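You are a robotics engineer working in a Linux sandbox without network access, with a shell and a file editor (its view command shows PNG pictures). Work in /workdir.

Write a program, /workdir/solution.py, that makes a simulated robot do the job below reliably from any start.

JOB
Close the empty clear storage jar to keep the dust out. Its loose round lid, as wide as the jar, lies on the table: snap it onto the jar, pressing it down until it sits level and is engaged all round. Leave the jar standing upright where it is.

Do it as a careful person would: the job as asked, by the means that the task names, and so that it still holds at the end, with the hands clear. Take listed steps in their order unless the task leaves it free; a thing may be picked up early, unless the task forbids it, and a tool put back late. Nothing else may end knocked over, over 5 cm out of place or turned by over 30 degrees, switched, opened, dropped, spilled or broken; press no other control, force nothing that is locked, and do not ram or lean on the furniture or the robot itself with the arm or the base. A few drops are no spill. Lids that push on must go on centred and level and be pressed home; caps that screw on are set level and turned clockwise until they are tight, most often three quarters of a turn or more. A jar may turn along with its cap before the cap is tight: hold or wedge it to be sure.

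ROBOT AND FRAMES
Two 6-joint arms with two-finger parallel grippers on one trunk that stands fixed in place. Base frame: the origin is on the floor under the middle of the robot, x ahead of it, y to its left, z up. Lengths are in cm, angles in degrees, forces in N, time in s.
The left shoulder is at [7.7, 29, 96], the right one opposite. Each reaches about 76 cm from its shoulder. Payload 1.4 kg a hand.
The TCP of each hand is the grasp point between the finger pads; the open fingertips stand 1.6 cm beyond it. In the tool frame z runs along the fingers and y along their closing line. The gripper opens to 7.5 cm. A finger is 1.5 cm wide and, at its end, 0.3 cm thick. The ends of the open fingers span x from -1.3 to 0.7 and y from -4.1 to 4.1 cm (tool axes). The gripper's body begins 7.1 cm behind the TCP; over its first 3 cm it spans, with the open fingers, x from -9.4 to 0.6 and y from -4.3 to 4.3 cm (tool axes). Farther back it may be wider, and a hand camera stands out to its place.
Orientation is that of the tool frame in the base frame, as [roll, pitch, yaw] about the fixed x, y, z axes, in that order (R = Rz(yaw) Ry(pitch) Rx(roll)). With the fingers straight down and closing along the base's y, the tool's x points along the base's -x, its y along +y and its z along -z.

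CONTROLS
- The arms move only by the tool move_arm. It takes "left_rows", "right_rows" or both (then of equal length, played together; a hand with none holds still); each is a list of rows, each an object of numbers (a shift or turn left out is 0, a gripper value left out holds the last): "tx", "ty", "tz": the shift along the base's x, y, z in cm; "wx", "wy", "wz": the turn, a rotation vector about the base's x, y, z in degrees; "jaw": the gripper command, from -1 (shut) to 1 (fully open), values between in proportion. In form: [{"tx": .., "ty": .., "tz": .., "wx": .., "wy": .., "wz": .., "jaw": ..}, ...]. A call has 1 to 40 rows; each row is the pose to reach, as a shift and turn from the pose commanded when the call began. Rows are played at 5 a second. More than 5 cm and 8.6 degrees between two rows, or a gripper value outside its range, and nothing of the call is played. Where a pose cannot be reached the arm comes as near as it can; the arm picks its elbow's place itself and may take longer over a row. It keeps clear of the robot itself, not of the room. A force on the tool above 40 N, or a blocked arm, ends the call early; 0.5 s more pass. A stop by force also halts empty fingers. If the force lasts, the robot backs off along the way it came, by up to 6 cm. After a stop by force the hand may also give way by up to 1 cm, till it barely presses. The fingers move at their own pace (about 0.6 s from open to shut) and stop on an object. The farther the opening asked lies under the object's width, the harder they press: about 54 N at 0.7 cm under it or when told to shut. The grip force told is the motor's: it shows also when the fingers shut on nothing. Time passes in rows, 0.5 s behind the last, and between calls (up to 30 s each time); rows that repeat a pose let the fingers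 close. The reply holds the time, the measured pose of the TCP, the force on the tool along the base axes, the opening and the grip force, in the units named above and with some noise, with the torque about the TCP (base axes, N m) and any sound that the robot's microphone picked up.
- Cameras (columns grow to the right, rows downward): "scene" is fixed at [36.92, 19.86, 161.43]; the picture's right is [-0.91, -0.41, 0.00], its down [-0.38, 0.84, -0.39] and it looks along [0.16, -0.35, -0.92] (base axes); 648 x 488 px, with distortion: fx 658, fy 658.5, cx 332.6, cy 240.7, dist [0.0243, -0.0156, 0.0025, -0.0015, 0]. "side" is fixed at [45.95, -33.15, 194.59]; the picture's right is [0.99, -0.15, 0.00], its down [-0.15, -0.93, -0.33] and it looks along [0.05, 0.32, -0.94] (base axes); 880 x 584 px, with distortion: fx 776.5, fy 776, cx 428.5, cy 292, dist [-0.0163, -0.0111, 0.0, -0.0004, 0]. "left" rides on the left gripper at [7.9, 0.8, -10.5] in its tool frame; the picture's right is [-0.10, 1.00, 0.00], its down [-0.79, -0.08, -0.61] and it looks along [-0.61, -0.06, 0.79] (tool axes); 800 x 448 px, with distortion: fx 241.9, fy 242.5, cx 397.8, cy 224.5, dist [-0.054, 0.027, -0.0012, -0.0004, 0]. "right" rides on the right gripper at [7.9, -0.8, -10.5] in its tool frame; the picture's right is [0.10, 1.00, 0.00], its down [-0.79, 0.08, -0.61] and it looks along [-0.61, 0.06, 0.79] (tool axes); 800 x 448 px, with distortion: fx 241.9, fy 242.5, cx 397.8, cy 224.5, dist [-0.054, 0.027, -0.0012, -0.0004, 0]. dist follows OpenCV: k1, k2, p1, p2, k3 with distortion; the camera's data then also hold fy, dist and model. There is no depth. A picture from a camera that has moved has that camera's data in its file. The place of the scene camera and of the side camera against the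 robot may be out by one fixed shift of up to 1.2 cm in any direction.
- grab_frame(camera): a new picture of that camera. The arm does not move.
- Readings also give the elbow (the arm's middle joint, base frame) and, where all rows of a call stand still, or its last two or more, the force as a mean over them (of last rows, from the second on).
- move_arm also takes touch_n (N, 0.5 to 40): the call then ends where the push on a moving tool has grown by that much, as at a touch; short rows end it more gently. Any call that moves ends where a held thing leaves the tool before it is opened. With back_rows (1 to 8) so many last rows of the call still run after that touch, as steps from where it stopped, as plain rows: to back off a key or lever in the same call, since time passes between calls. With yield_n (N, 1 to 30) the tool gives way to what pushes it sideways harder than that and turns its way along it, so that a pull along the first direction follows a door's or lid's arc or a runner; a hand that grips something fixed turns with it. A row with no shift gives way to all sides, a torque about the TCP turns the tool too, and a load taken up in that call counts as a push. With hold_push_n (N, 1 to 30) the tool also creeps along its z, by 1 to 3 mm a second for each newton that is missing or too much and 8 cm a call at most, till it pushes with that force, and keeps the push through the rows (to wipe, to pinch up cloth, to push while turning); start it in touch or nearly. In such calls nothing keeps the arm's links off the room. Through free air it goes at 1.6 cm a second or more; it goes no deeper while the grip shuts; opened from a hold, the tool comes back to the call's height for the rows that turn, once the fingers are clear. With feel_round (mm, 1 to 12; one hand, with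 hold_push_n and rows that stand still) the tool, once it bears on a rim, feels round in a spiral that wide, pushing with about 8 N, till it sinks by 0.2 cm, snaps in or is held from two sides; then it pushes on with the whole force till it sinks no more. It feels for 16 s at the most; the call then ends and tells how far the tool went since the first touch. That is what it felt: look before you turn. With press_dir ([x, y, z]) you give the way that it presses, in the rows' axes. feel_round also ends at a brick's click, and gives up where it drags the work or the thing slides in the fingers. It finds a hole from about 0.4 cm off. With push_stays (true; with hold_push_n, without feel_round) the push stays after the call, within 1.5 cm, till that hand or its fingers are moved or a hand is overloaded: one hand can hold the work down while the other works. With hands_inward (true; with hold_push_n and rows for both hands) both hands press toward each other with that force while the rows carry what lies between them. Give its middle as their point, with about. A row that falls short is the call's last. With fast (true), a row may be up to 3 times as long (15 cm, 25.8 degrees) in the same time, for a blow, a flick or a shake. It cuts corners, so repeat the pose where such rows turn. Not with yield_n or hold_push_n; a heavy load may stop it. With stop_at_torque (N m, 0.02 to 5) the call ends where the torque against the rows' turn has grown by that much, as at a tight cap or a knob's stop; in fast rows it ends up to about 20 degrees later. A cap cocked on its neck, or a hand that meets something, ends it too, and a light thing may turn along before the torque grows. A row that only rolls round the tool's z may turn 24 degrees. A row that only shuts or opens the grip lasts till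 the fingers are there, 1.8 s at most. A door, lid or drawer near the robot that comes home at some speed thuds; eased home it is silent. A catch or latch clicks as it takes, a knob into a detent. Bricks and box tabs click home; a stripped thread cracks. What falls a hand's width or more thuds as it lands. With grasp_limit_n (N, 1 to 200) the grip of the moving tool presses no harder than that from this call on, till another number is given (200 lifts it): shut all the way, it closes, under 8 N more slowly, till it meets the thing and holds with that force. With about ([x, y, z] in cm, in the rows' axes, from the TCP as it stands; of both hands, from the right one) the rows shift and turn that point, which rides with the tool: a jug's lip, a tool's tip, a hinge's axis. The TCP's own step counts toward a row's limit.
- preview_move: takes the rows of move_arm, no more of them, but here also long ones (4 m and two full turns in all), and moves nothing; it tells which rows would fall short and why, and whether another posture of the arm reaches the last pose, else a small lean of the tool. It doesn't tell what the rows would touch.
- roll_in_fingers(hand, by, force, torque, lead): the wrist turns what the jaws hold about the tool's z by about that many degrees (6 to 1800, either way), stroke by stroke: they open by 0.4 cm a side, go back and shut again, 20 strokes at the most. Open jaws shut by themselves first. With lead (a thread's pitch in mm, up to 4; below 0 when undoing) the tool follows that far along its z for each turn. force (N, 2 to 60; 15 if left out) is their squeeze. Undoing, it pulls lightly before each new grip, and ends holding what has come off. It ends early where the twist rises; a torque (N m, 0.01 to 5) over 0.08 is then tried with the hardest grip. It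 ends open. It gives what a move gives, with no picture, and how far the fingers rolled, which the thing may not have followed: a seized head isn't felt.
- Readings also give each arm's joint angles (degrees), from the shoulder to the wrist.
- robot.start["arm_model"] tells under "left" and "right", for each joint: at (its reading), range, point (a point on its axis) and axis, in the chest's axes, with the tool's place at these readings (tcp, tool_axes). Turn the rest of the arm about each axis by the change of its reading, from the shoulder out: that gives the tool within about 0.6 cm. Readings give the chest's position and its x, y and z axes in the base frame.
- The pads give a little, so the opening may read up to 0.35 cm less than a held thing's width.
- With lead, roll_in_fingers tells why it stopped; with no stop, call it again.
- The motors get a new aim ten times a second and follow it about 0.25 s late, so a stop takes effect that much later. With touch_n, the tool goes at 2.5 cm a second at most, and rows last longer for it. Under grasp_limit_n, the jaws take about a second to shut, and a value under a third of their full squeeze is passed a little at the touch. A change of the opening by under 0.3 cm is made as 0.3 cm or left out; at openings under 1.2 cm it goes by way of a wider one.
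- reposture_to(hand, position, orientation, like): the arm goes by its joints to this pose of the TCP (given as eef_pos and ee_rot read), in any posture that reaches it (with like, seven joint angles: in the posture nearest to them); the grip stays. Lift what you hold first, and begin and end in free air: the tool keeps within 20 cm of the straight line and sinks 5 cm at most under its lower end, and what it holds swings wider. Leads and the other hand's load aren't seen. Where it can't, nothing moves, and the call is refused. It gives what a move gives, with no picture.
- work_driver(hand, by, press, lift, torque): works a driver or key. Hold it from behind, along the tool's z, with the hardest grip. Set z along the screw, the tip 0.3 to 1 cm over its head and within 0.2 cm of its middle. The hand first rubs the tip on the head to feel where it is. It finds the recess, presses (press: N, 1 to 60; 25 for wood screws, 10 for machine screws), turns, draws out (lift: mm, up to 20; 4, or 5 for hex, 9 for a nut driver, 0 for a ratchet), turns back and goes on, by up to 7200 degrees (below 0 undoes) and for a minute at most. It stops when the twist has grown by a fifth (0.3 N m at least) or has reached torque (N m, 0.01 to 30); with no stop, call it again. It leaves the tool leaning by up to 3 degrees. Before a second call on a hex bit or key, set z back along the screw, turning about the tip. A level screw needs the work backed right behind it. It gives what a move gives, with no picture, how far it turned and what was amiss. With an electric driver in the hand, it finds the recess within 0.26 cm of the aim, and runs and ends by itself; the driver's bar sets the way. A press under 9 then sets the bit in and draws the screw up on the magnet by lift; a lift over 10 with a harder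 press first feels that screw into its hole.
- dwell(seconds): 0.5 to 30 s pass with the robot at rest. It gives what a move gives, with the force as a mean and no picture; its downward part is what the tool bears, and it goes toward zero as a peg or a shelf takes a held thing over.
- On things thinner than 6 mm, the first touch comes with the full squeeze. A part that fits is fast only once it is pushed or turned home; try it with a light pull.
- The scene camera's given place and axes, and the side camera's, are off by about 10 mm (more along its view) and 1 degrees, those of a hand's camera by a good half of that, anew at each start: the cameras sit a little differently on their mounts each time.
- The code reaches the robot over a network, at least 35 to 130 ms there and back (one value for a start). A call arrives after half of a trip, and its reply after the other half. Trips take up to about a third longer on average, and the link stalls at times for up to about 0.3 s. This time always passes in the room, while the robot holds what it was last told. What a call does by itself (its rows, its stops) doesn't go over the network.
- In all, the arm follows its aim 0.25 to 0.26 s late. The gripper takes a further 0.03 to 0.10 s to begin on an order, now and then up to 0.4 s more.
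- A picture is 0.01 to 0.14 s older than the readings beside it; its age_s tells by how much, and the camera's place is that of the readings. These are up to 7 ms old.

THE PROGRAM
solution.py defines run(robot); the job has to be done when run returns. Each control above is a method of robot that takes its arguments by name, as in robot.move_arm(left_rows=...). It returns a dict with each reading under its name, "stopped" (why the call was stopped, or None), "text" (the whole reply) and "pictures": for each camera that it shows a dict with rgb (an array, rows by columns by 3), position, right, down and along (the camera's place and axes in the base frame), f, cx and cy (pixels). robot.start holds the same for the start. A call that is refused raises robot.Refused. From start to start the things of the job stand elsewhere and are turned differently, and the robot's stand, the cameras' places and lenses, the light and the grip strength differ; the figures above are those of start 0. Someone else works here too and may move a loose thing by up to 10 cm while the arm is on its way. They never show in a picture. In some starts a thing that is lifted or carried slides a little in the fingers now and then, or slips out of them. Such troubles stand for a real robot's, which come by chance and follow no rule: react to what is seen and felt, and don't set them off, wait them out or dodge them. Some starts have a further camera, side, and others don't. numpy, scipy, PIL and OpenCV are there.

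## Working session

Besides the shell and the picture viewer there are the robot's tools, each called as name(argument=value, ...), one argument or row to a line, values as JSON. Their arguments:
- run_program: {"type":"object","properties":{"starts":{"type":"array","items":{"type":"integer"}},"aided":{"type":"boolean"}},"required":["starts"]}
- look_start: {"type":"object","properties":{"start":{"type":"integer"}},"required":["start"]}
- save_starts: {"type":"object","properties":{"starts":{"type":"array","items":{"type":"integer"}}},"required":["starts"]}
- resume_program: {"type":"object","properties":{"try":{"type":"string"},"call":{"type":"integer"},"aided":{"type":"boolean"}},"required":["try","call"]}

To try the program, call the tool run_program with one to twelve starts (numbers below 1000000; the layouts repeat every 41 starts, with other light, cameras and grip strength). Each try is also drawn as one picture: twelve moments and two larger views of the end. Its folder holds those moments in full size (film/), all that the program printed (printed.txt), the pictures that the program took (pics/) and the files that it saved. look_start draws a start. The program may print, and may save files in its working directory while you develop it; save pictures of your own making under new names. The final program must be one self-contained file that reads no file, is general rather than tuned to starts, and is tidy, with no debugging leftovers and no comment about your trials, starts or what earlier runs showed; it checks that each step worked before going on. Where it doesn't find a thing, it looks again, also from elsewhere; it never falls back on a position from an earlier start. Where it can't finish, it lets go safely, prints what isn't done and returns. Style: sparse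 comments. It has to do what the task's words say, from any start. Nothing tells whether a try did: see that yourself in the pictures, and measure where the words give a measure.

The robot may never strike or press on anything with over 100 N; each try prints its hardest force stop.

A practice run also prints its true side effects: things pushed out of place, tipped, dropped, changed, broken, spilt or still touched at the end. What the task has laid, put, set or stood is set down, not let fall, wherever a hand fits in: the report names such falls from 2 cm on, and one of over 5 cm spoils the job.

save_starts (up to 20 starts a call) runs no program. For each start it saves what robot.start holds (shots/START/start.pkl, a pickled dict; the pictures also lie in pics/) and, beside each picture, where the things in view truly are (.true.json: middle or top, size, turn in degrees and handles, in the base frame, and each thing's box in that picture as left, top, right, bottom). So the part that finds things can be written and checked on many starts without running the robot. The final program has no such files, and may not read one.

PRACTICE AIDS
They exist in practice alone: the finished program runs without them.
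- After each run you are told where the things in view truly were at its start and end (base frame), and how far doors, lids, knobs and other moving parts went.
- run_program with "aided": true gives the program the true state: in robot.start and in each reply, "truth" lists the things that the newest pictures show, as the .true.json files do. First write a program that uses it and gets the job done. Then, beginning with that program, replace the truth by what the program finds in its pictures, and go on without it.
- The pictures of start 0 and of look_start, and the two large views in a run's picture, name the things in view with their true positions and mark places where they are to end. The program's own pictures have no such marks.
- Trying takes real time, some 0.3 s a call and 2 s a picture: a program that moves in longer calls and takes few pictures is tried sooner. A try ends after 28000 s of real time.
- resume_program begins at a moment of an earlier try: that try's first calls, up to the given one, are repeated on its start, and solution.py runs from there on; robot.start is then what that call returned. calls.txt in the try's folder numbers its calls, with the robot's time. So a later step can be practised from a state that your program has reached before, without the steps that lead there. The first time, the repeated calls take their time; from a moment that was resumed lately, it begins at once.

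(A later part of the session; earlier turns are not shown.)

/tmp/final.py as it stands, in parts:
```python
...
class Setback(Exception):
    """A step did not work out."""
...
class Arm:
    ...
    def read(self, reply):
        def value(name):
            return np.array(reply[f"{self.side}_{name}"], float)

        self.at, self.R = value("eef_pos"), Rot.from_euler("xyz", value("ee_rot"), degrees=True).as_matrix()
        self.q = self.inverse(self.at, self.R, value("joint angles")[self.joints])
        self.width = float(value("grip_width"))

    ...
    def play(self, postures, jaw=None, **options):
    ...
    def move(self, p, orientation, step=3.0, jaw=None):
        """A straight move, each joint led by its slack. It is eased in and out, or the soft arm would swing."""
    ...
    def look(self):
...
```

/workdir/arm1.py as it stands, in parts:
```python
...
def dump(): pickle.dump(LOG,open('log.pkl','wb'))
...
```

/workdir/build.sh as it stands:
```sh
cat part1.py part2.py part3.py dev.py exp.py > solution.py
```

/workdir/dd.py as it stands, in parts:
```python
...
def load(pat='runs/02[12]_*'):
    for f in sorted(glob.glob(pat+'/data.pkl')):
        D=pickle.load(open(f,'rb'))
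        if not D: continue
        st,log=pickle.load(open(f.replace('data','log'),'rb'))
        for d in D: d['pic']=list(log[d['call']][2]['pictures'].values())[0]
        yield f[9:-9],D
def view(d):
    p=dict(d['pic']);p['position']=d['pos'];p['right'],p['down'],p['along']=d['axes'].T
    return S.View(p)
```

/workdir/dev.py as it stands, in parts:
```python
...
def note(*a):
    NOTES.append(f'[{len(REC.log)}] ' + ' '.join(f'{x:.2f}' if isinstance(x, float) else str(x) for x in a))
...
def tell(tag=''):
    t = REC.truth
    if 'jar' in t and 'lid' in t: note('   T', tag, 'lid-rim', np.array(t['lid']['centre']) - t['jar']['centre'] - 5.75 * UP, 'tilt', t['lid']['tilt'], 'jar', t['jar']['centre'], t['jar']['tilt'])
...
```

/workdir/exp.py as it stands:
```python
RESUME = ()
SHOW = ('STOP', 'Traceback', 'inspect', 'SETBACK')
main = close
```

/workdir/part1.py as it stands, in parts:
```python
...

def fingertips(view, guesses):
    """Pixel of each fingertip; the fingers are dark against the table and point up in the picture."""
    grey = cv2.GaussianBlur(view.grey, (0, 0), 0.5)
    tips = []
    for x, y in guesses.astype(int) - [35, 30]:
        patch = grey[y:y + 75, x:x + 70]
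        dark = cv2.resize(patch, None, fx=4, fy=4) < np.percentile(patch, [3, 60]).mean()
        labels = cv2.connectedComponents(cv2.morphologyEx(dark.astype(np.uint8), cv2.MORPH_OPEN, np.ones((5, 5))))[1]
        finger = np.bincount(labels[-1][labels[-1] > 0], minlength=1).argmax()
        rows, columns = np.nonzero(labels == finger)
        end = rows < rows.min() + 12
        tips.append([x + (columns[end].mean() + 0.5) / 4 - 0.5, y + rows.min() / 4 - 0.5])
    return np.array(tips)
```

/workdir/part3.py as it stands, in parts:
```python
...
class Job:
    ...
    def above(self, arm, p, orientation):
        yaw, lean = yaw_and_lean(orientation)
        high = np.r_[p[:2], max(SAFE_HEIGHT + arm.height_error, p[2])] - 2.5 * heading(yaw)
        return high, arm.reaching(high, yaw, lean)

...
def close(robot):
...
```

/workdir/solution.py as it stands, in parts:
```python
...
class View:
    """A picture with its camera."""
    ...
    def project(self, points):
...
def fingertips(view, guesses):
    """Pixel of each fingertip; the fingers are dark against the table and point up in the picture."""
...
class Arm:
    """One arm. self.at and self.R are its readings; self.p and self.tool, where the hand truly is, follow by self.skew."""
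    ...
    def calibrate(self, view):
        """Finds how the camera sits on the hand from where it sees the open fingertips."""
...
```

```bash
cd /workdir && cut -c1-150 runs/029_start1010/notes.txt | tail -45; echo; cut -c1-150 runs/029_start1003/notes.txt | tail -22; cat mont.py | head -30
```

```text
[2]    lid [70.49 -4.93 75.27] 0.73
[2]    jar [70.1  8.1 74. ] 0.61
[2] survey [69.78 -5.1  75.78] [69.25  7.6  74.  ]
[2] routes [(27.1, 'right', 'right', None)]
[6] see_lid right [70.61 -5.52 75.97] [-0.04  0.03  1.  ] 0.86
[6] jar from lid [69.15  8.3  73.59] 0.78 [69.25  7.6  74.  ] None None
[6] routes [(25.0, 'right', 'right', None), (8.4, 'right', 'left', (array([65.34, -2.  , 75.78]), np.float64(42.5)))]
[8] calibrate right [-0.11 -1.27 -2.48] 17.66
[8] see_lid right [69.3  -4.91 75.64] [ 0.   -0.01  1.  ] 0.87
[8] jar from lid [68.55  7.9  73.84] 0.57 [69.15  8.3  74.  ] None None
[10] calibrate right [ 0.75 -0.5   1.56] 3.54
[10] see_lid right [70.08 -4.03 74.55] [-0.01  0.03  1.  ] 0.84
[10] jar from lid [69.15  9.4  72.84] 0.64 [68.55  7.9  74.  ] None None
[12] see_lid right [69.99 -3.52 75.79] [0.01 0.   1.  ] 0.95
[14] see_lid right [70.22 -3.4  76.09] [-0. -0.  1.] 0.89
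[17] see_lid right [70.12 -3.4  76.13] [-0.    0.01  1.  ] 0.96
[18] at grasp [0.03 0.01 0.01] lean 54.50 skew [-3.35  0.72  2.38]
[19] width 6.64
[21] held [-0.08  0.39  0.54] [-0.82 -0.   -0.57] 0.83
[23] held [-0.09  0.37  0.56] [-0.82 -0.01 -0.57] 0.89
[24] set down [-0.01 -0.01 -0.07]
[25] set down [-0.13 -0.09 -0.25]
[28] see_lid right [65.28 -1.95 76.1 ] [ 0.   -0.01  1.  ] 0.88
[32] calibrate left [-0.06 -0.6   0.36] 1.30
[32] see_lid left [64.84 -3.49 74.18] [0.01 0.   1.  ] 0.85
[32] jar from lid [70.05  8.2  72.61] 0.61 [69.15  9.4  74.  ] None None
[34] see_lid left [65.04 -3.81 75.52] [0.02 0.   1.  ] 0.91
[36] see_lid left [65.56 -3.9  75.84] [-0.01  0.    1.  ] 0.81
[38] see_lid left [65.45 -3.83 75.75] [0.   0.01 1.  ] 0.71
[41] at grasp [-0.01 -0.11  0.11] lean 53.00 skew [-0.59 -1.    0.55]
[42] width 6.86
[44] held [ 0.43  0.16 -0.1 ] [-0.76  0.   -0.64] 0.69
[47] held [-0.08 -0.12  0.47] [-0.77  0.   -0.63] 0.71
[47] find_jar [69.25  7.9  73.96] 0.62 [69.77  7.77 85.46] 6.50
[49] held [ 0.08 -0.02  0.27] [-0.77 -0.   -0.63] 0.71
[49] see_jar [69.61  7.61 85.46] 9.30
[49] veer -1.37
[51] held [ 0.22 -0.02  0.09] [-0.78  0.01 -0.63] 0.68
[51] see_jar [69.73  7.27 85.46] 2.60
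[56] held [ 0.34 -0.05  0.17] [-0.76 -0.   -0.65] 0.70
[56] see_jar [69.89  7.29 85.46] 2.90
[63] inspect [-0.23 -0.   -0.21] [ 0.13 -0.22] 0.88
[66] press [-0.11 -0.03  0.83] 14
[67] HEARD snap
[70] inspect [-0.04 -0.01 -0.34] [ 0.2  -0.15] 0.87

[8] calibrate left [0.16 0.46 0.75] 1.28
[8] see_lid left [63.49 -5.99 74.94] [-0.01 -0.    1.  ] 0.79
[8] jar from lid [68.5  15.1  72.97] 0.70 [67.4 15.3 74. ] None None
[10] see_lid left [63.41 -4.96 75.93] [-0.01 -0.03  1.  ] 0.94
[12] see_lid left [63.57 -5.28 76.09] [-0.01  0.01  1.  ] 0.89
[15] see_lid left [63.28 -5.08 75.79] [0. 0. 1.] 0.83
[18] at grasp [-0.15  0.05 -0.29] lean 48.00 skew [-1.4   3.92  0.39]
[19] width 6.81
[21] held [-0.26 -0.    0.3 ] [-0.73  0.01 -0.68] 0.76
[24] held [-0.22 -0.04  0.35] [-0.74  0.   -0.67] 0.85
[24] find_jar [66.9  15.5  74.04] 0.71 [67.59 15.26 85.54] 7.10
[26] held [-0.22 -0.04  0.37] [-0.74  0.   -0.67] 0.86
[26] see_jar [67.35 15.74 85.54] 8.40
[26] veer 2.68
[28] held [ 0.29 -0.05  0.6 ] [-0.73  0.   -0.68] 0.86
[28] see_jar [67.53 15.94 85.54] 3.30
[33] held [ 0.27 -0.04  0.63] [-0.73  0.01 -0.68] 0.86
[33] see_jar [67.47 15.96 85.54] 3.60
[40] inspect [ 0.13 -0.1  -0.15] [-0.34 -0.53] 0.86
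[43] HEARD snap
[43] press [0.03 0.01 0.94] 14
[47] inspect [-0.09 -0.03 -0.1 ] [-0.15 -0.53] 0.86
import sys,cv2,numpy as np,glob
# usage: mont.py out cols scale files...   (hand pictures are turned upright)
out,cols,sc=sys.argv[1],int(sys.argv[2]),float(sys.argv[3])
ims=[]
for f in sys.argv[4:]:
    im=cv2.imread(f)
    if 'left' in f or 'right' in f: im=im[::-1,::-1].copy()
    im=cv2.resize(im,(int(800*sc),int(448*sc)),interpolation=cv2.INTER_AREA if sc<1 else cv2.INTER_CUBIC)
    cv2.putText(im,f.split('/')[-1][:-4],(5,18),0,0.6,(0,255,255),2);ims.append(im)
while len(ims)%cols: ims.append(np.zeros_like(ims[0]))
cv2.imwrite(out,np.vstack([np.hstack(ims[i:i+cols]) for i in range(0,len(ims),cols)]))
```

```bash
cd /workdir && ls runs/029_start1010/pics runs/029_start1003/pics | tr '\n' ' '; cat replay.py | head -40
```

```text
runs/029_start1003/pics: 000_left.json 000_left.png 000_right.json 000_right.png 000_scene.json 000_scene.png 000_side.json 000_side.png 001_side.json 001_side.png 002_scene.json 002_scene.png 008_left.json 008_left.png 010_left.json 010_left.png 013_left.json 013_left.png 015_left.json 015_left.png 019_left.json 019_left.png 026_left.json 026_left.png 031_left.json 031_left.png 034_left.json 034_left.png 037_left.json 037_left.png 043_left.json 043_left.png 052_left.json 052_left.png 061_left.json 061_left.png  runs/029_start1010/pics: 000_left.json 000_left.png 000_right.json 000_right.png 000_scene.json 000_scene.png 000_side.json 000_side.png 001_side.json 001_side.png 002_scene.json 002_scene.png 008_right.json 008_right.png 011_right.json 011_right.png 013_right.json 013_right.png 016_right.json 016_right.png 018_right.json 018_right.png 022_right.json 022_right.png 027_right.json 027_right.png 030_right.json 030_right.png 036_right.json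 036_right.png 043_left.json 043_left.png 046_left.json 046_left.png 048_left.json 048_left.png 051_left.json 051_left.png 058_left.json 058_left.png 063_left.json 063_left.png 065_left.json 065_left.png 069_left.json 069_left.png 074_left.json 074_left.png 083_left.json 083_left.png 091_left.json 091_left.png # replay.py run [upto]: runs solution.py on the logged replies and prints its notes
import sys,pickle,types
import solution as S
run=sys.argv[1];st,log=pickle.load(open(f'runs/{run}/log.pkl','rb'))
S.REC=S.Rec(types.SimpleNamespace(),run,int(sys.argv[2]) if len(sys.argv)>2 else len(log))
try: S.main(S.REC)
except Exception as e: S.note('END',repr(e))
print('\n'.join(n[:190] for n in S.NOTES))
```

```bash
cd /workdir && P=runs/029_start1010/pics; Q=runs/029_start1003/pics; python3 mont.py m.png 2 0.8 $P/011_right.png $P/013_right.png $P/058_left.png $P/074_left.png $Q/034_left.png $Q/037_left.png
```

```text
(no output)
```

View /workdir/m.png

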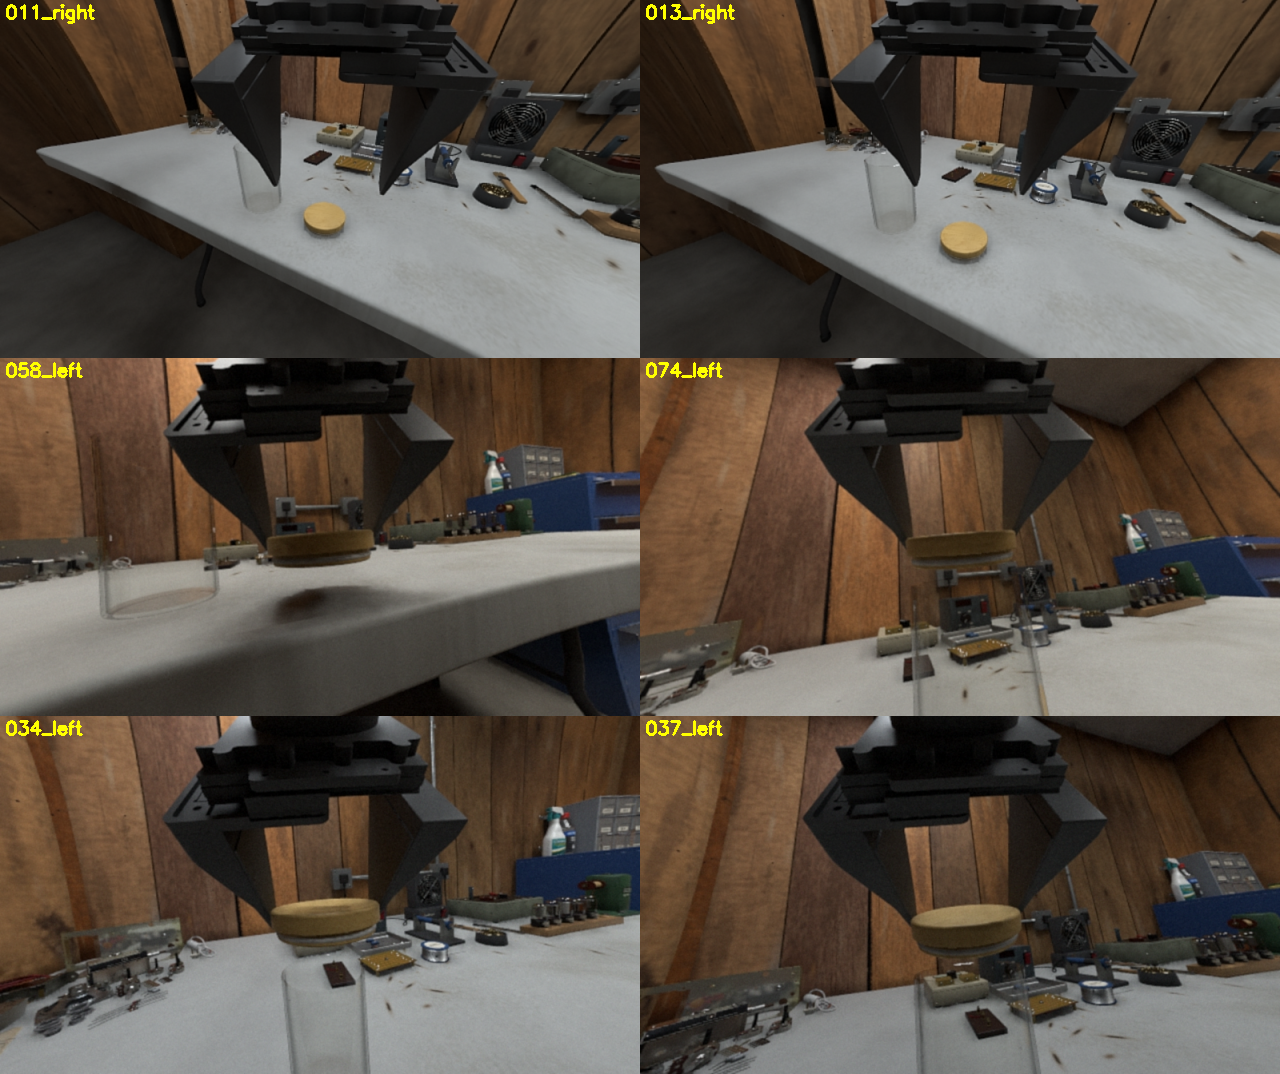

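```bash
cd /workdir && cat > e15.py <<'EOF'
# slides and moved things, from notes
import sys,glob,re,numpy as np
for d in sorted(sum((glob.glob(f'runs/{p}*') for p in sys.argv[1:]),[])):
    try: L=open(d+'/notes.txt').read().split('\n')
    except: continue
    out=[];prev=None
    for l in L:
        if 'width' in l: prev=None
        m=re.match(r'\[(\d+)\] held \[([^\]]*)\] \[([^\]]*)\] (\S+)',l)
        if m:
            p=np.array(m[2].split(),float);n=np.array(m[3].split(),float)
            if prev is not None and (np.linalg.norm(p-prev[0])>0.2 or np.linalg.norm(n-prev[1])>0.04): out.append(f'{m[1]}:{np.round(p-prev[0],2)} {np.degrees(np.linalg.norm(n-prev[1])):.0f}deg s{m[4]}')
            prev=p,n
    cal=[l.split()[-1] for l in L if 'calibrate' in l]
    sb=[l for l in L if 'SETBACK' in l or 'STOP' in l]
    if out or sb or max(map(float,cal),default=0)>2.8: print(d[5:],cal,out,sb)
EOF
python3 e15.py 024 026 028 029; sed -i "s/^SHOW.*/SHOW = ('STOP', 'Traceback')/" exp.py; sh build.sh
```

```text
024_start30 ['1.71'] [] ['[41] SETBACK the lid lay askew']
024_start39 ['29.42', '1.48', '1.43'] [] []
026_start60 ['1.42'] ['18:[ 0.39 -0.02  0.11] 1deg s0.90'] []
026_start66 ['0.73', '1.09'] ['38:[ 0.12 -0.01 -0.29] 1deg s0.94'] []
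026_start68 ['1.34', '1.46'] ['17:[0.64 0.03 0.74] 3deg s0.80'] []
026_start69 ['1.36'] [] ['[21] SETBACK the lid is not seen lying flat where it was', '[38] SETBACK the lid is not found', '[54] SETBACK the lid is not found', '[70] SETBACK the lid is not found', '[86] SETBACK the lid is not found', '[102] SETBACK the lid is not found', '[118] SETBACK the lid is not found', '[134] SETBACK the lid is not found', '[150] SETBACK the lid is not found']
026_start70 ['1.18'] [] ['[5] SETBACK there is no way to the lid', '[16] SETBACK there is no way to the lid', '[27] SETBACK there is no way to the lid', '[38] SETBACK there is no way to the lid', '[49] SETBACK there is no way to the lid', '[60] SETBACK there is no way to the lid', '[71] SETBACK there is no way to the lid', '[82] SETBACK there is no way to the lid', '[93] SETBACK there is no way to the lid']
026_start73 ['1.64'] ['19:[ 0.16 -0.01  0.22] 3deg s0.84'] []
026_start75 ['0.54', '0.69'] ['39:[ 0.34  0.02 -0.05] 2deg s0.77', '41:[0.13 0.04 0.22] 2deg s0.74'] []
028_start69 ['22.00', '1.36', '0.97'] [] []
028_start74 ['1.14', '0.95'] ['43:[ 0.25 -0.04 -0.3 ] 1deg s0.84'] []
029_start1001 ['1.67'] ['22:[ 0.23 -0.01 -0.04] 1deg s0.84'] []
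029_start1003 ['1.28'] ['28:[ 0.51 -0.01  0.23] 1deg s0.86'] []
029_start1006 ['1.27'] ['24:[ 0.43 -0.03  0.07] 4deg s0.71'] []
029_start1010 ['17.66', '3.54', '1.30'] ['47:[-0.51 -0.28  0.57] 1deg s0.71', '49:[ 0.16  0.1  -0.2 ] 0deg s0.71', '51:[ 0.14  0.   -0.18] 1deg s0.68'] []
```

run_program(
  starts=[2001,2002,2003,2004,2005,2006,2007,2009,2010,2011,2012,2013],
)

```text
start 2001: the program ran to its end; ended at 166 s after 69 calls; force stops 0; side effects: none; picture: runs/030_start2001/film.png
truly, at the start (base frame, cm): glass storage jar middle [75.1, 6.1, 79.7], turned 22.0 degrees; lid middle [64.0, -10.0, 74.9], turned -90.0 degrees
truly, at the end (base frame, cm): glass storage jar middle [75.2, 6.1, 79.7], turned 21.0 degrees
truly, parts that move: temperature dial turns from 0 (shut) to 270 (open) degrees: 0 at the start, 0 to 0 on the way, 0 at the end; meter range dial turns from 0 (shut) to 180 (open) degrees: 0 at the start, 0 to 0 on the way, 0 at the end
The lid is snapped on and sits level.

start 2002: the program ran to its end; ended at 164 s after 70 calls; force stops 0; side effects: none; picture: runs/030_start2002/film.png
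truly, at the start (base frame, cm): glass storage jar middle [62.3, 24.1, 79.7], turned -15.0 degrees; lid middle [64.0, -10.0, 74.9], turned -90.0 degrees
truly, at the end (base frame, cm): glass storage jar middle [62.3, 24.1, 79.7], turned -15.0 degrees; lid middle [62.3, 24.1, 85.8], turned -57.0 degrees
truly, parts that move: temperature dial turns from 0 (shut) to 270 (open) degrees: 0 at the start, 0 to 0 on the way, 0 at the end; volume shaft turns from 0 (shut) to 300 (open) degrees: 0 at the start, 0 to 0 on the way, 0 at the end
The lid is snapped on and sits level.

start 2003: the program ran to its end; ended at 163 s after 70 calls; force stops 0; side effects: none; picture: runs/030_start2003/film.png
truly, at the start (base frame, cm): glass storage jar middle [59.7, 18.9, 79.7], turned -20.0 degrees
truly, at the end (base frame, cm): glass storage jar middle [59.7, 18.9, 79.7], turned -20.0 degrees; lid middle [59.7, 18.9, 85.7], turned -59.0 degrees
truly, parts that move: temperature dial turns from 0 (shut) to 270 (open) degrees: 0 at the start, 0 to 0 on the way, 0 at the end; volume shaft turns from 0 (shut) to 300 (open) degrees: 0 at the start, 0 to 0 on the way, 0 at the end
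The lid is snapped on and sits level.

start 2004: the program ran to its end; ended at 118 s after 44 calls; force stops 0; side effects: none; picture: runs/030_start2004/film.png
truly, at the start (base frame, cm): glass storage jar middle [73.0, 22.1, 79.7], turned -84.0 degrees; lid middle [64.0, -5.0, 74.9], turned -90.0 degrees
truly, at the end (base frame, cm): glass storage jar middle [73.0, 22.1, 79.7], turned -84.0 degrees; lid middle [73.0, 22.1, 85.8], turned -65.0 degrees
truly, parts that move: soldering station switch turns from 0 (shut) to 24 (open) degrees: -0 at the start, -0 to -0 on the way, -0 at the end; volume shaft turns from 0 (shut) to 300 (open) degrees: 0 at the start, 0 to 0 on the way, 0 at the end
The lid is snapped on and sits level.

start 2005: the program ran to its end; ended at 152 s after 66 calls; force stops 0; side effects: none; picture: runs/030_start2005/film.png
truly, at the start (base frame, cm): glass storage jar middle [59.8, 18.9, 79.7], turned -24.0 degrees; lid middle [64.0, -10.0, 74.9], turned -90.0 degrees
truly, at the end (base frame, cm): glass storage jar middle [59.8, 18.9, 79.7], turned -24.0 degrees; lid middle [59.8, 18.9, 85.7], turned -59.0 degrees
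truly, parts that move: volume shaft turns from 0 (shut) to 300 (open) degrees: 0 at the start, 0 to 0 on the way, 0 at the end
The lid is snapped on and sits level.

start 2006: the program ran to its end; ended at 176 s after 77 calls; force stops 0; side effects: none; picture: runs/030_start2006/film.png
truly, at the start (base frame, cm): glass storage jar middle [76.6, 12.4, 79.7], turned -177.0 degrees; lid middle [69.0, -10.0, 74.9], turned -90.0 degrees
truly, at the end (base frame, cm): glass storage jar middle [76.6, 12.4, 79.7], turned -177.0 degrees
truly, parts that move: temperature dial turns from 0 (shut) to 270 (open) degrees: 0 at the start, 0 to 0 on the way, 0 at the end; meter range dial turns from 0 (shut) to 180 (open) degrees: 0 at the start, 0 to 0 on the way, 0 at the end; volume shaft turns from 0 (shut) to 300 (open) degrees: 0 at the start, 0 to 0 on the way, 0 at the end
The lid is snapped on and sits level.

start 2007: the program ran to its end; ended at 182 s after 74 calls; force stops 0; side effects: none; picture: runs/030_start2007/film.png
truly, at the start (base frame, cm): glass storage jar middle [68.6, 3.6, 79.7], turned 21.0 degrees; lid middle [64.0, -10.0, 74.9], turned -90.0 degrees
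truly, at the end (base frame, cm): glass storage jar middle [68.6, 3.6, 79.7], turned 21.0 degrees
truly, parts that move: meter range dial turns from 0 (shut) to 180 (open) degrees: 0 at the start, 0 to 0 on the way, 0 at the end; temperature dial turns from 0 (shut) to 270 (open) degrees: 0 at the start, 0 to 0 on the way, 0 at the end
The lid is snapped on and sits level.

start 2009: the program ran to its end; ended at 165 s after 71 calls; force stops 0; side effects: none; picture: runs/030_start2009/film.png
truly, at the start (base frame, cm): glass storage jar middle [61.3, 12.6, 79.7], turned 163.0 degrees; lid middle [64.0, -15.0, 74.9], turned -90.0 degrees
truly, at the end (base frame, cm): glass storage jar middle [61.4, 12.6, 79.7], turned 163.0 degrees; lid middle [61.4, 12.6, 85.7], turned -59.0 degrees
truly, parts that move: temperature dial turns from 0 (shut) to 270 (open) degrees: 0 at the start, 0 to 0 on the way, 0 at the end; volume shaft turns from 0 (shut) to 300 (open) degrees: 0 at the start, 0 to 0 on the way, 0 at the end
The lid is snapped on and sits level.

start 2010: the program ran to its end; ended at 190 s after 74 calls; force stops 0; side effects: none; picture: runs/030_start2010/film.png
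truly, at the start (base frame, cm): glass storage jar middle [67.9, 15.3, 79.7], turned -64.0 degrees; lid middle [64.0, -10.0, 74.9], turned -90.0 degrees
truly, at the end (base frame, cm): glass storage jar middle [67.9, 15.3, 79.7], turned -64.0 degrees; lid middle [67.9, 15.3, 85.7], turned -63.0 degrees
truly, parts that move: temperature dial turns from 0 (shut) to 270 (open) degrees: 0 at the start, 0 to 0 on the way, 0 at the end; volume shaft turns from 0 (shut) to 300 (open) degrees: 0 at the start, 0 to 0 on the way, 0 at the end
The lid is snapped on and sits level.

start 2011: the program ran to its end; ended at 105 s after 45 calls; force stops 0; side effects: none; picture: runs/030_start2011/film.png
truly, at the start (base frame, cm): glass storage jar middle [58.4, 13.3, 79.7], turned -157.0 degrees; lid middle [64.0, -5.0, 74.9], turned -90.0 degrees
truly, at the end (base frame, cm): glass storage jar middle [58.5, 13.4, 79.7], turned -157.0 degrees; lid middle [58.5, 13.4, 85.7], turned -73.0 degrees
truly, parts that move: temperature dial turns from 0 (shut) to 270 (open) degrees: 0 at the start, 0 to 0 on the way, 0 at the end
The lid is snapped on and sits level.

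start 2012: the program ran to its end; ended at 116 s after 46 calls; force stops 0; side effects: none; picture: runs/030_start2012/film.png
truly, at the start (base frame, cm): glass storage jar middle [58.0, 17.5, 79.7], turned 5.0 degrees; lid middle [64.0, -5.0, 74.9], turned -90.0 degrees
truly, at the end (base frame, cm): glass storage jar middle [58.1, 17.5, 79.7], turned 5.0 degrees; lid middle [58.1, 17.5, 85.7], turned -73.0 degrees
truly, parts that move: temperature dial turns from 0 (shut) to 270 (open) degrees: 0 at the start, 0 to 0 on the way, 0 at the end
The lid is snapped on and sits level.

start 2013: the program ran to its end; ended at 167 s after 70 calls; force stops 0; side effects: none; picture: runs/030_start2013/film.png
truly, at the start (base frame, cm): glass storage jar middle [60.8, 8.8, 79.7], turned -147.0 degrees; lid middle [59.0, -15.0, 74.9], turned -90.0 degrees
truly, at the end (base frame, cm): glass storage jar middle [60.8, 8.8, 79.7], turned -146.0 degrees; lid middle [60.7, 8.8, 85.8], turned -67.0 degrees
truly, parts that move: temperature dial turns from 0 (shut) to 270 (open) degrees: 0 at the start, 0 to 0 on the way, 0 at the end; volume shaft turns from 0 (shut) to 300 (open) degrees: 0 at the start, 0 to 0 on the way, 0 at the end
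The lid is snapped on and sits level.
```

```bash
cd /workdir && python3 e15.py 030; cat > e16.py <<'EOF'
# largest jump of the lid estimate / jar estimate during a pick
import sys,glob,re,numpy as np
for d in sorted(sum((glob.glob(f'runs/{p}*') for p in sys.argv[1:]),[])):
    try: L=open(d+'/notes.txt').read().split('\n')
    except: continue
    prev=None;j=[];sh=[];ln=[];hs=[]
    for l in L:
        if 'set down' in l: prev=None
        m=re.match(r'\[(\d+)\] (?:survey|see_lid \w+) \[([^\]]*)\]',l)
        if m:
            p=np.array(m[2].split(),float)[:2]
            if prev is not None: j.append(np.linalg.norm(p-prev))
            prev=p
            if 'see_lid' in l: sh.append(float(l.split()[-1]))
        if '] see_jar' in l or '] find_jar' in l: ln.append(float(l.split()[-1]))
        if '] held' in l: hs.append(float(l.split()[-1]))
    if j and sh and ln: print(d[5:],'jump %.1f'%max(j),'minshare %.2f'%min(sh),'held %.2f'%min(hs),'minlen',min(ln),end=' | ' if hash(d)%1==1 else '\n')
EOF
python3 e16.py 029 030
```

```text
030_start2004 ['1.13'] ['22:[ 0.22  0.   -0.17] 1deg s0.88'] []
030_start2006 ['1.18', '0.72'] ['45:[ 0.11 -0.01 -0.18] 1deg s0.87', '54:[ 0.15  0.05 -0.17] 1deg s0.76', '57:[-0.11 -0.05  0.16] 1deg s0.76'] []
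030_start2007 ['25.11', '21.52', '0.86', '0.50'] ['51:[-0.13 -0.09  0.17] 1deg s0.80', '58:[ 0.12  0.05 -0.17] 1deg s0.74'] []
030_start2010 ['24.22', '18.94', '27.72', '1.16', '1.41'] [] []
030_start2012 ['1.51'] ['21:[-0.18 -0.1   0.25] 1deg s0.81'] []
029_start1001 jump 0.9 minshare 0.84 held 0.78 minlen 4.3
029_start1002 jump 1.9 minshare 0.84 held 0.72 minlen 3.7
029_start1003 jump 2.5 minshare 0.79 held 0.76 minlen 3.3
029_start1004 jump 1.2 minshare 0.82 held 0.78 minlen 3.5
029_start1005 jump 2.4 minshare 0.78 held 0.78 minlen 5.2
029_start1006 jump 1.1 minshare 0.81 held 0.71 minlen 6.6
029_start1007 jump 3.0 minshare 0.81 held 0.67 minlen 2.9
029_start1008 jump 1.7 minshare 0.81 held 0.81 minlen 5.5
029_start1009 jump 2.9 minshare 0.79 held 0.68 minlen 4.7
029_start1010 jump 1.6 minshare 0.71 held 0.68 minlen 2.6
029_start1011 jump 3.0 minshare 0.80 held 0.68 minlen 3.3
029_start1012 jump 4.1 minshare 0.80 held 0.73 minlen 4.3
030_start2001 jump 2.8 minshare 0.81 held 0.82 minlen 3.5
030_start2002 jump 4.7 minshare 0.80 held 0.76 minlen 5.7
030_start2003 jump 2.1 minshare 0.83 held 0.85 minlen 6.1
030_start2004 jump 3.1 minshare 0.82 held 0.75 minlen 2.9
030_start2005 jump 2.2 minshare 0.79 held 0.83 minlen 4.4
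030_start2006 jump 6.3 minshare 0.79 held 0.76 minlen 3.2
030_start2007 jump 1.6 minshare 0.84 held 0.72 minlen 3.0
030_start2009 jump 2.2 minshare 0.78 held 0.74 minlen 4.7
030_start2010 jump 4.1 minshare 0.80 held 0.74 minlen 3.0
030_start2011 jump 2.4 minshare 0.82 held 0.73 minlen 4.2
030_start2012 jump 1.0 minshare 0.77 held 0.65 minlen 3.7
030_start2013 jump 4.2 minshare 0.82 held 0.79 minlen 5.2
```

```bash
cd /workdir && grep -E "survey|see_lid|calibrate|   lid|   jar|routes" runs/030_start2006/notes.txt | cut -c1-130 | head -24; echo; grep -E "survey|see_lid|calibrate|   lid|   jar|routes" runs/030_start2010/notes.txt | cut -c1-130 | head -24; ls runs/030_start2010/pics | grep png | head -12; ls runs/030_start2007/pics | grep png | head -12
```

```text
[1]    lid [ 67.62 -14.86  73.22] 0.80
[1]    jar [75.   9.3 74. ] 0.75
[1] survey [ 67.2  -13.59  75.78] [75.   9.3 74. ]
[1] routes [(22.0, 'right', 'left', (array([63.2 , -4.  , 75.78]), 36))]
[5] see_lid right [71.8  -9.28 75.7 ] [-0.05 -0.03  1.  ] 0.85
[5] routes [(25.5, 'right', 'left', (array([65.27, -2.  , 75.78]), np.float64(42.5)))]
[7] calibrate right [ 0.5   0.01 -0.38] 1.18
[7] see_lid right [68.07 -9.92 74.97] [0.01 0.01 1.  ] 0.86
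[9] see_lid right [68.68 -9.66 75.79] [-0. -0.  1.] 0.95
[11] see_lid right [68.69 -9.68 75.85] [-0.01  0.    1.  ] 0.91
[14] see_lid right [68.47 -9.8  75.72] [ 0.01 -0.01  1.  ] 0.86
[26] see_lid right [65.4  -2.1  75.93] [-0.01  0.    1.  ] 0.97
[30] calibrate left [-0.    0.26 -0.51] 0.72
[30] see_lid left [66.83 -4.65 75.76] [-0.06  0.04  1.  ] 0.79
[32] see_lid left [65.31 -2.42 75.48] [-0.01 -0.05  1.  ] 0.97
[34] see_lid left [65.59 -2.66 75.72] [-0. -0.  1.] 0.90
[36] see_lid left [65.5  -2.54 75.73] [-0.  0.  1.] 0.86

[2]    lid [ 65.52 -10.56  72.78] 1.00
[2]    jar [68.6 15.3 74. ] 0.84
[2]    lid [ 62.3  -12.69  73.78] 0.72
[2]    jar [67.  14.2 74. ] 0.75
[2] survey [ 63.96 -10.81  75.78] [67.8  14.75 74.  ]
[2] routes [(39.0, 'right', 'right', None), (4.0, 'right', 'left', (array([59.96, -6.  , 75.78]), 36))]
[6] see_lid right [66.31 -8.99 76.6 ] [-0.07 -0.08  0.99] 0.80
[6] routes [(33.5, 'right', 'right', None), (4.0, 'right', 'left', (array([59.06, -8.  , 75.78]), 36))]
[8] calibrate right [-0.11 -0.96 -2.26] 24.22
[8] see_lid right [ 62.85 -11.22  74.78] [0.   0.01 1.  ] 0.89
[10] calibrate right [-0.01 -0.71 -1.98] 18.94
[10] see_lid right [ 62.96 -10.84  75.05] [-0.  0.  1.] 0.86
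[12] calibrate right [-0.07 -1.15 -1.95] 27.72
[12] see_lid right [ 63.22 -10.83  74.69] [ 0.   -0.01  1.  ] 0.89
[14] calibrate right [0.46 0.05 0.19] 1.16
[14] see_lid right [ 62.86 -10.45  75.03] [0. 0. 1.] 0.80
[16] see_lid right [ 62.84 -10.2   75.46] [0. 0. 1.] 0.92
[18] see_lid right [ 62.94 -10.18  75.63] [-0. -0.  1.] 0.88
[20] see_lid right [ 62.84 -10.25  75.58] [-0. -0.  1.] 0.89
[31] see_lid right [58.91 -8.18 75.54] [ 0.01 -0.    1.  ] 0.89
[35] calibrate left [0.38 0.53 0.3 ] 1.41
[35] see_lid left [60.12 -6.23 72.95] [ 0.06 -0.    1.  ] 0.90
[37] see_lid left [61.98 -8.29 75.16] [0.04 0.04 1.  ] 0.96
[39] see_lid left [62.33 -8.2  75.4 ] [-0.    0.01  1.  ] 0.90
000_left.png
000_right.png
000_scene.png
000_side.png
001_side.png
002_scene.png
008_right.png
010_right.png
013_right.png
016_right.png
019_right.png
022_right.png
000_left.png
000_right.png
000_scene.png
000_side.png
001_side.png
002_scene.png
008_right.png
010_right.png
013_right.png
016_right.png
019_right.png
021_right.png
```

```bash
cd /workdir && P=runs/030_start2010/pics; Q=runs/030_start2007/pics; python3 mont.py m.png 2 0.8 $P/010_right.png $P/013_right.png $P/016_right.png $P/019_right.png $Q/010_right.png $Q/013_right.png
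```

```text
(no output)
```

View /workdir/m.png

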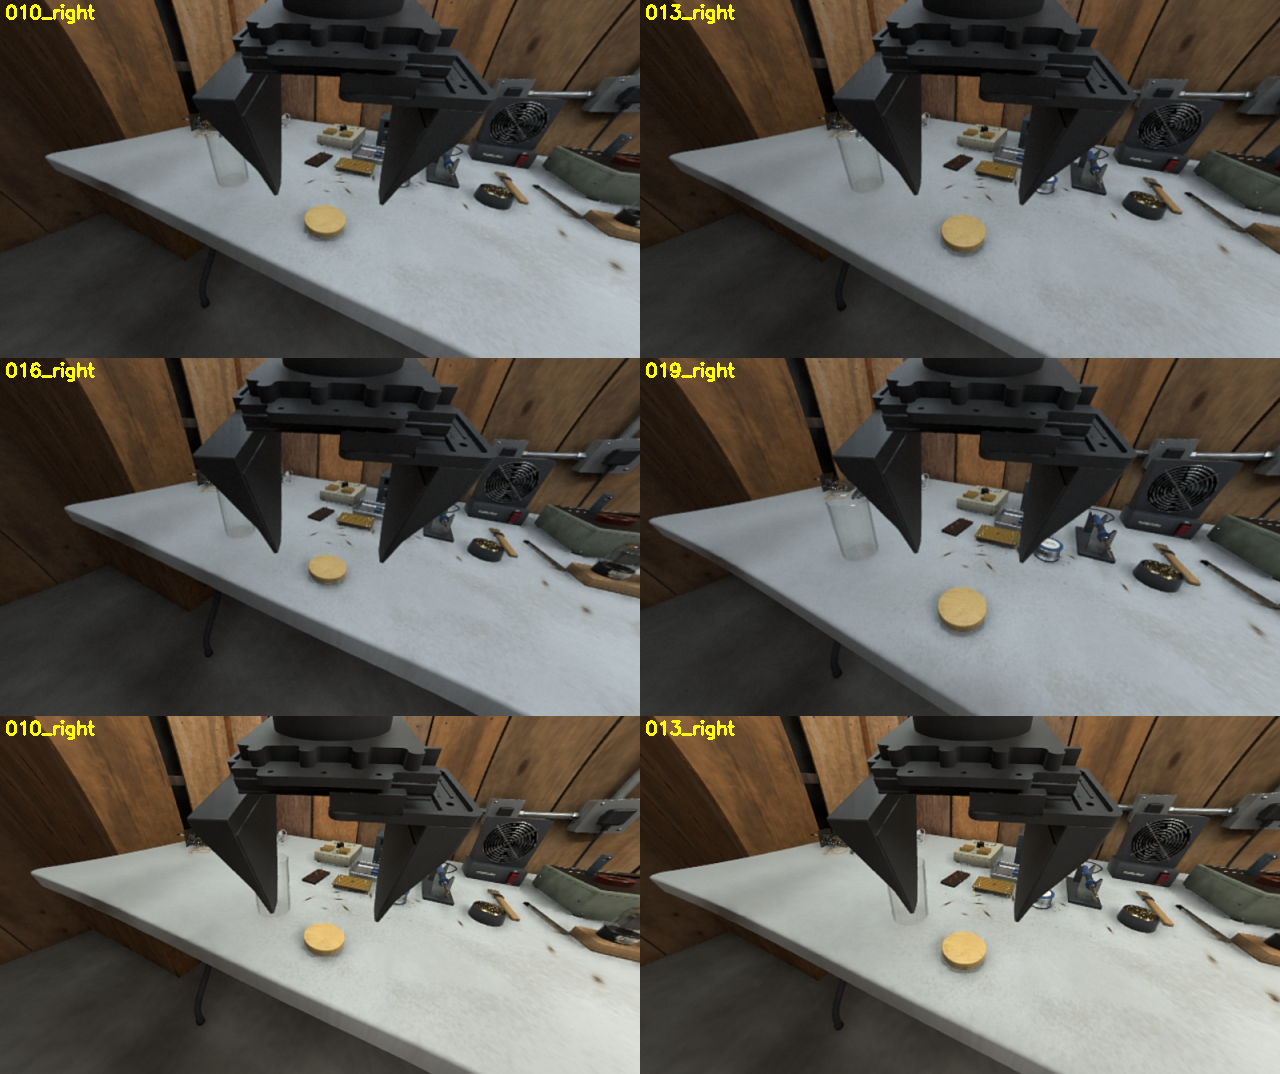

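```bash
cd /workdir && cat > e17.py <<'EOF'
# collects calibration views from the logs
import glob,pickle,re,numpy as np
out=[]
for d in sorted(glob.glob('runs/02[4-9]*')+glob.glob('runs/03*')):
    try: L=open(d+'/notes.txt').read().split('\n'); st,log=pickle.load(open(d+'/log.pkl','rb'))
    except: continue
    for l in L:
        m=re.match(r'\[(\d+)\] calibrate (\w+) .* (\S+)$',l)
        if m:
            r=log[int(m[1])-1][2]
            s={k:v for k,v in st.items() if k!='pictures'}; s['pictures']={m[2]:st['pictures'][m[2]]}
            out.append((d[5:],m[2],float(m[3]),s,r['pictures'][m[2]]))
pickle.dump(out,open('cal.pkl','wb')); print(len(out))
EOF
python3 e17.py
cat > e18.py <<'EOF'
import pickle,types,sys,cv2,numpy as np
import solution as S
D=pickle.load(open('cal.pkl','rb'));ims=[];res=[]
S.note=lambda *a: res.append(a)
for name,side,old,st,pic in D:
    arm=S.Arm(types.SimpleNamespace(start=st),side,[])
    v=S.View(pic);v.pos,v.axes=arm.given_mount
    g=v.project(S.OPEN_TIPS);tips=S.fingertips(v,g)
    arm.calibrate(v);new=res[-1][-1]
    if old>2.5 or new>2.5:
        print(name,side,old,round(new,2),np.round(tips-g,1).ravel())
        row=[]
        for gg,t in zip(g,tips):
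            x,y=gg.astype(int)-[40,35];c=cv2.resize(pic['rgb'][y:y+85,x:x+80,::-1].copy(),None,fx=2,fy=2)
            cv2.circle(c,tuple(((t-[x,y]+.5)*2).astype(int)),3,(0,0,255),1);cv2.circle(c,tuple(((gg-[x,y]+.5)*2).astype(int)),2,(0,255,0),1);row.append(c)
        ims.append(np.hstack(row))
while len(ims)%4: ims.append(0*ims[0])
cv2.imwrite('m.png',np.vstack([np.hstack(ims[i:i+4]) for i in range(0,len(ims),4)]))
EOF
python3 e18.py
```

```text
94
024_start39 right 29.42 29.42 [17.9 33.8  6.6 -8.7]
028_start69 right 22.0 22.0 [ 13.7  30.9 -10.9   0.9]
029_start1010 right 17.66 17.66 [12.2 34.7 -8.   9.8]
029_start1010 right 3.54 3.54 [-24.    4.2  -7.6   9.8]
030_start2007 right 25.11 25.11 [13.7 30.9 -4.7 -4.2]
030_start2007 right 21.52 21.52 [10.7 26.4 -4.8 -4.2]
030_start2010 right 24.22 24.22 [12.1 32.9 -7.8 -0.8]
030_start2010 right 18.94 18.94 [ 8.9 26.1 -7.8 -0.8]
030_start2010 right 27.72 27.72 [10.9 37.9 -7.8 -0.8]
```

View /workdir/m.png

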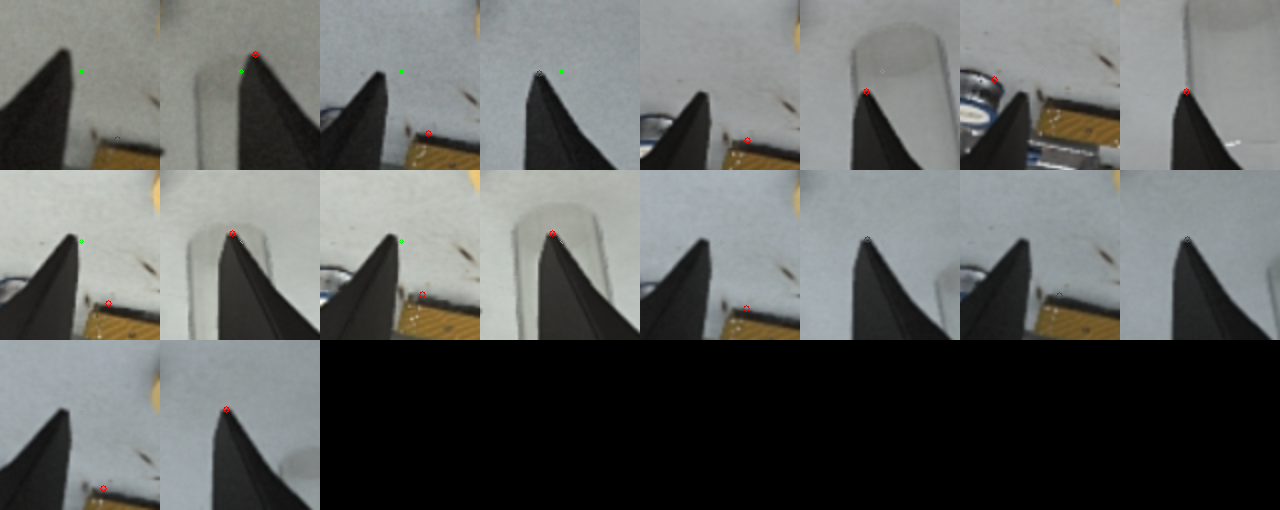

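```bash
cd /workdir && cp part1.py part1_v3.py && python3 - <<'EOF'
s=open('part1.py').read()
i=s.index('def fingertips')
s=s[:i]+'''def fingertips(view, guesses):
    """Pixel of each fingertip; the fingers are dark wedges that point up in the picture."""
    grey = cv2.GaussianBlur(view.grey, (0, 0), 0.5)
    down, right = np.mgrid[-8:17, -16:17]
    tips = []
    for inward, (x, y) in zip((right, -right), guesses.astype(int)):
        wedge = (down >= 0) & (inward < 2 + 0.2 * down) & (inward > -2 - 0.75 * down)
        match = cv2.matchTemplate(grey[y - 33:y + 42, x - 46:x + 47], np.float32(~wedge), cv2.TM_CCOEFF_NORMED)
        x, y = cv2.minMaxLoc(match)[3] + np.array([x - 37, y - 30])
        patch = grey[y:y + 16, x:x + 15]
        rows, columns = np.nonzero(cv2.resize(patch, None, fx=4, fy=4) <= np.percentile(patch, [3, 80]).mean())
        end = rows < rows.min() + 12
        tips.append([x + (columns[end].mean() + 0.5) / 4 - 0.5, y + rows.min() / 4 - 0.5])
    return np.array(tips)
'''
open('part1.py','w').write(s)
EOF
sh build.sh; cat >> e18.py <<'EOF'
import part1_v3 as O
d=[];rr=[]
for name,side,old,st,pic in D:
    arm=S.Arm(types.SimpleNamespace(start=st),side,[])
    v=S.View(pic);v.pos,v.axes=arm.given_mount
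    g=v.project(S.OPEN_TIPS)
    if old<3: d.append((S.fingertips(v,g)-O.fingertips(v,g)).ravel())
    rr.append(S.fingertips(v,g)-g)
d=np.array(d);print(d.mean(0),d.std(0),np.abs(d).max(0)); print(np.abs(np.array(rr)).max(0), np.array(rr).std(0), max(r[-1] for r in res))
EOF
python3 e18.py
```

```text
024_start39 right 29.42 1.56 [ -9.4 -11.2   6.6  -8.5]
028_start69 right 22.0 1.36 [-11.2   0.2 -11.    0.9]
029_start1010 right 17.66 1.57 [-10.8  10.2  -7.9   9.8]
029_start1010 right 3.54 1.65 [-10.9  10.4  -7.6   9.5]
030_start2007 right 25.11 0.79 [-5.3 -3.9 -4.7 -4.2]
030_start2007 right 21.52 0.79 [-5.3 -3.9 -4.7 -4.2]
030_start2010 right 24.22 1.08 [-9.8 -1.9 -7.8 -1. ]
030_start2010 right 18.94 1.08 [-9.8 -1.9 -7.8 -1. ]
030_start2010 right 27.72 1.16 [-9.8 -1.9 -7.8 -0.8]
[ 0.01 -0.07 -0.01 -0.06] [0.02 0.11 0.02 0.12] [0.11 0.25 0.07 0.25]
[[15.73 14.53]
 [20.48 14.7 ]] [[5.69 6.32]
 [6.94 6.37]] 2.339750059020536
```

View /workdir/m.png

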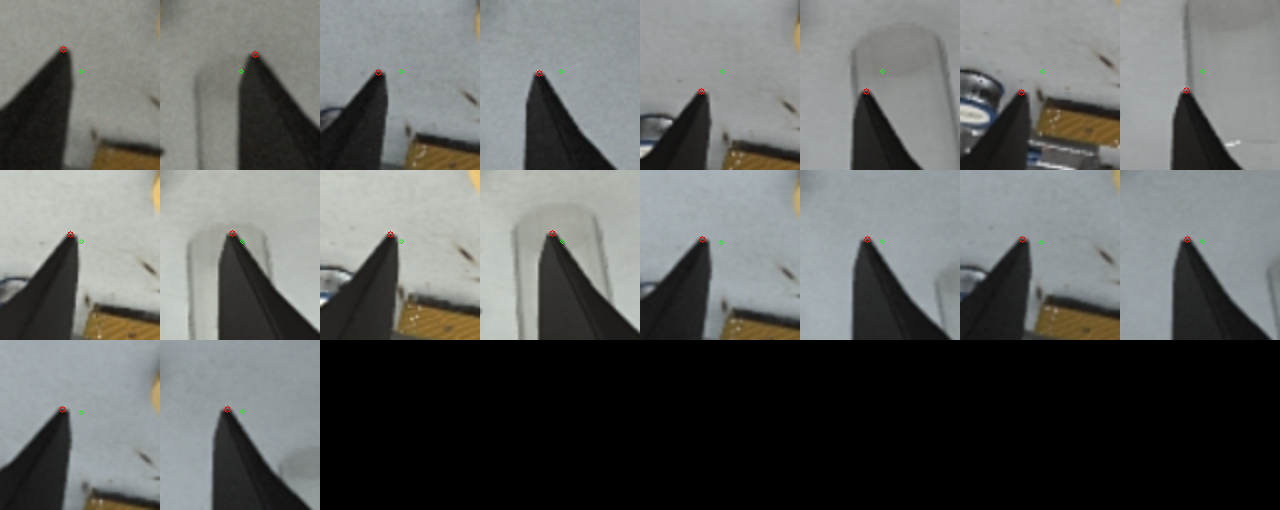

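```bash
cd /workdir && cat > exp_plain.py <<'EOF'
RESUME = ()
SHOW = ('STOP', 'Traceback')
main = close
EOF
cat > exp_fault.py <<'EOF'
import os
RESUME = ()
SHOW = ('STOP', 'Traceback', 'FAULT')
def main(robot):
    faults = open('/workdir/faults.txt').read().split()
    for k, fault in enumerate(faults):
        try: os.close(os.open(f'/tmp/fault_{k}', os.O_CREAT | os.O_EXCL)); break
        except FileExistsError: pass
    note('FAULT', fault)
    def hook(name, nth, act, after=True):
        old, n = getattr(Job, name), [0]
        def new(self, *a, **k):
            n[0] += 1
            if not after and n[0] == nth: act(self, *a)
            r = old(self, *a, **k)
            if after and n[0] == nth: r = act(self, *a) or r
            return r
        setattr(Job, name, new)
    def drop(J, arm, *a):
        note('FAULT drop at', arm.p)
        arm.play([arm.q] * 3, 1); arm.play([arm.q] * 4, -1)
        arm.look(); tell()
        raise Setback('dropped')
    def high_drop(J, arm, *a):
        arm.move(*J.above(arm, arm.p, arm.tool)); drop(J, arm)
    def shift_lid(J, *a): J.lid = J.lid + [0, -8, 0]
    def shift_jar(J, *a): J.jar = J.jar + [-5, 8, 0]
    if fault == 'drop_low': hook('grasp', 1, drop)
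    if fault == 'drop_high': hook('find_jar', 1, high_drop, after=False)
    if fault == 'drop_far': hook('find_jar', 1, drop)
    if fault == 'drop_near': hook('see_jar', 1, drop)
    if fault == 'drop_over': hook('see_jar', 2, drop)
    if fault == 'drop_mouth': hook('see_jar', 3, drop)
    if fault == 'lid1': hook('look_over', 1, shift_lid)
    if fault == 'lid2': hook('see_lid', 3, shift_lid, after=False)
    if fault == 'lid3': hook('see_lid', 4, shift_lid, after=False)
    if fault == 'jar1': hook('find_jar', 1, shift_jar, after=False)
    if fault == 'blind':
        old = Job.survey
        Job.survey = lambda J, views: old(J, views[len(J.fixed):])
    close(robot)
    for name in ('side', 'scene'):
        if name in robot.start['pictures']: robot.grab_frame(camera=name); tell('FAULT end')
EOF
cp exp_fault.py exp.py; sh build.sh; rm -f /tmp/fault_*; echo drop_low drop_high drop_high drop_near drop_near drop_over drop_mouth lid1 lid2 lid3 jar1 blind > faults.txt
```

```text
(no output)
```

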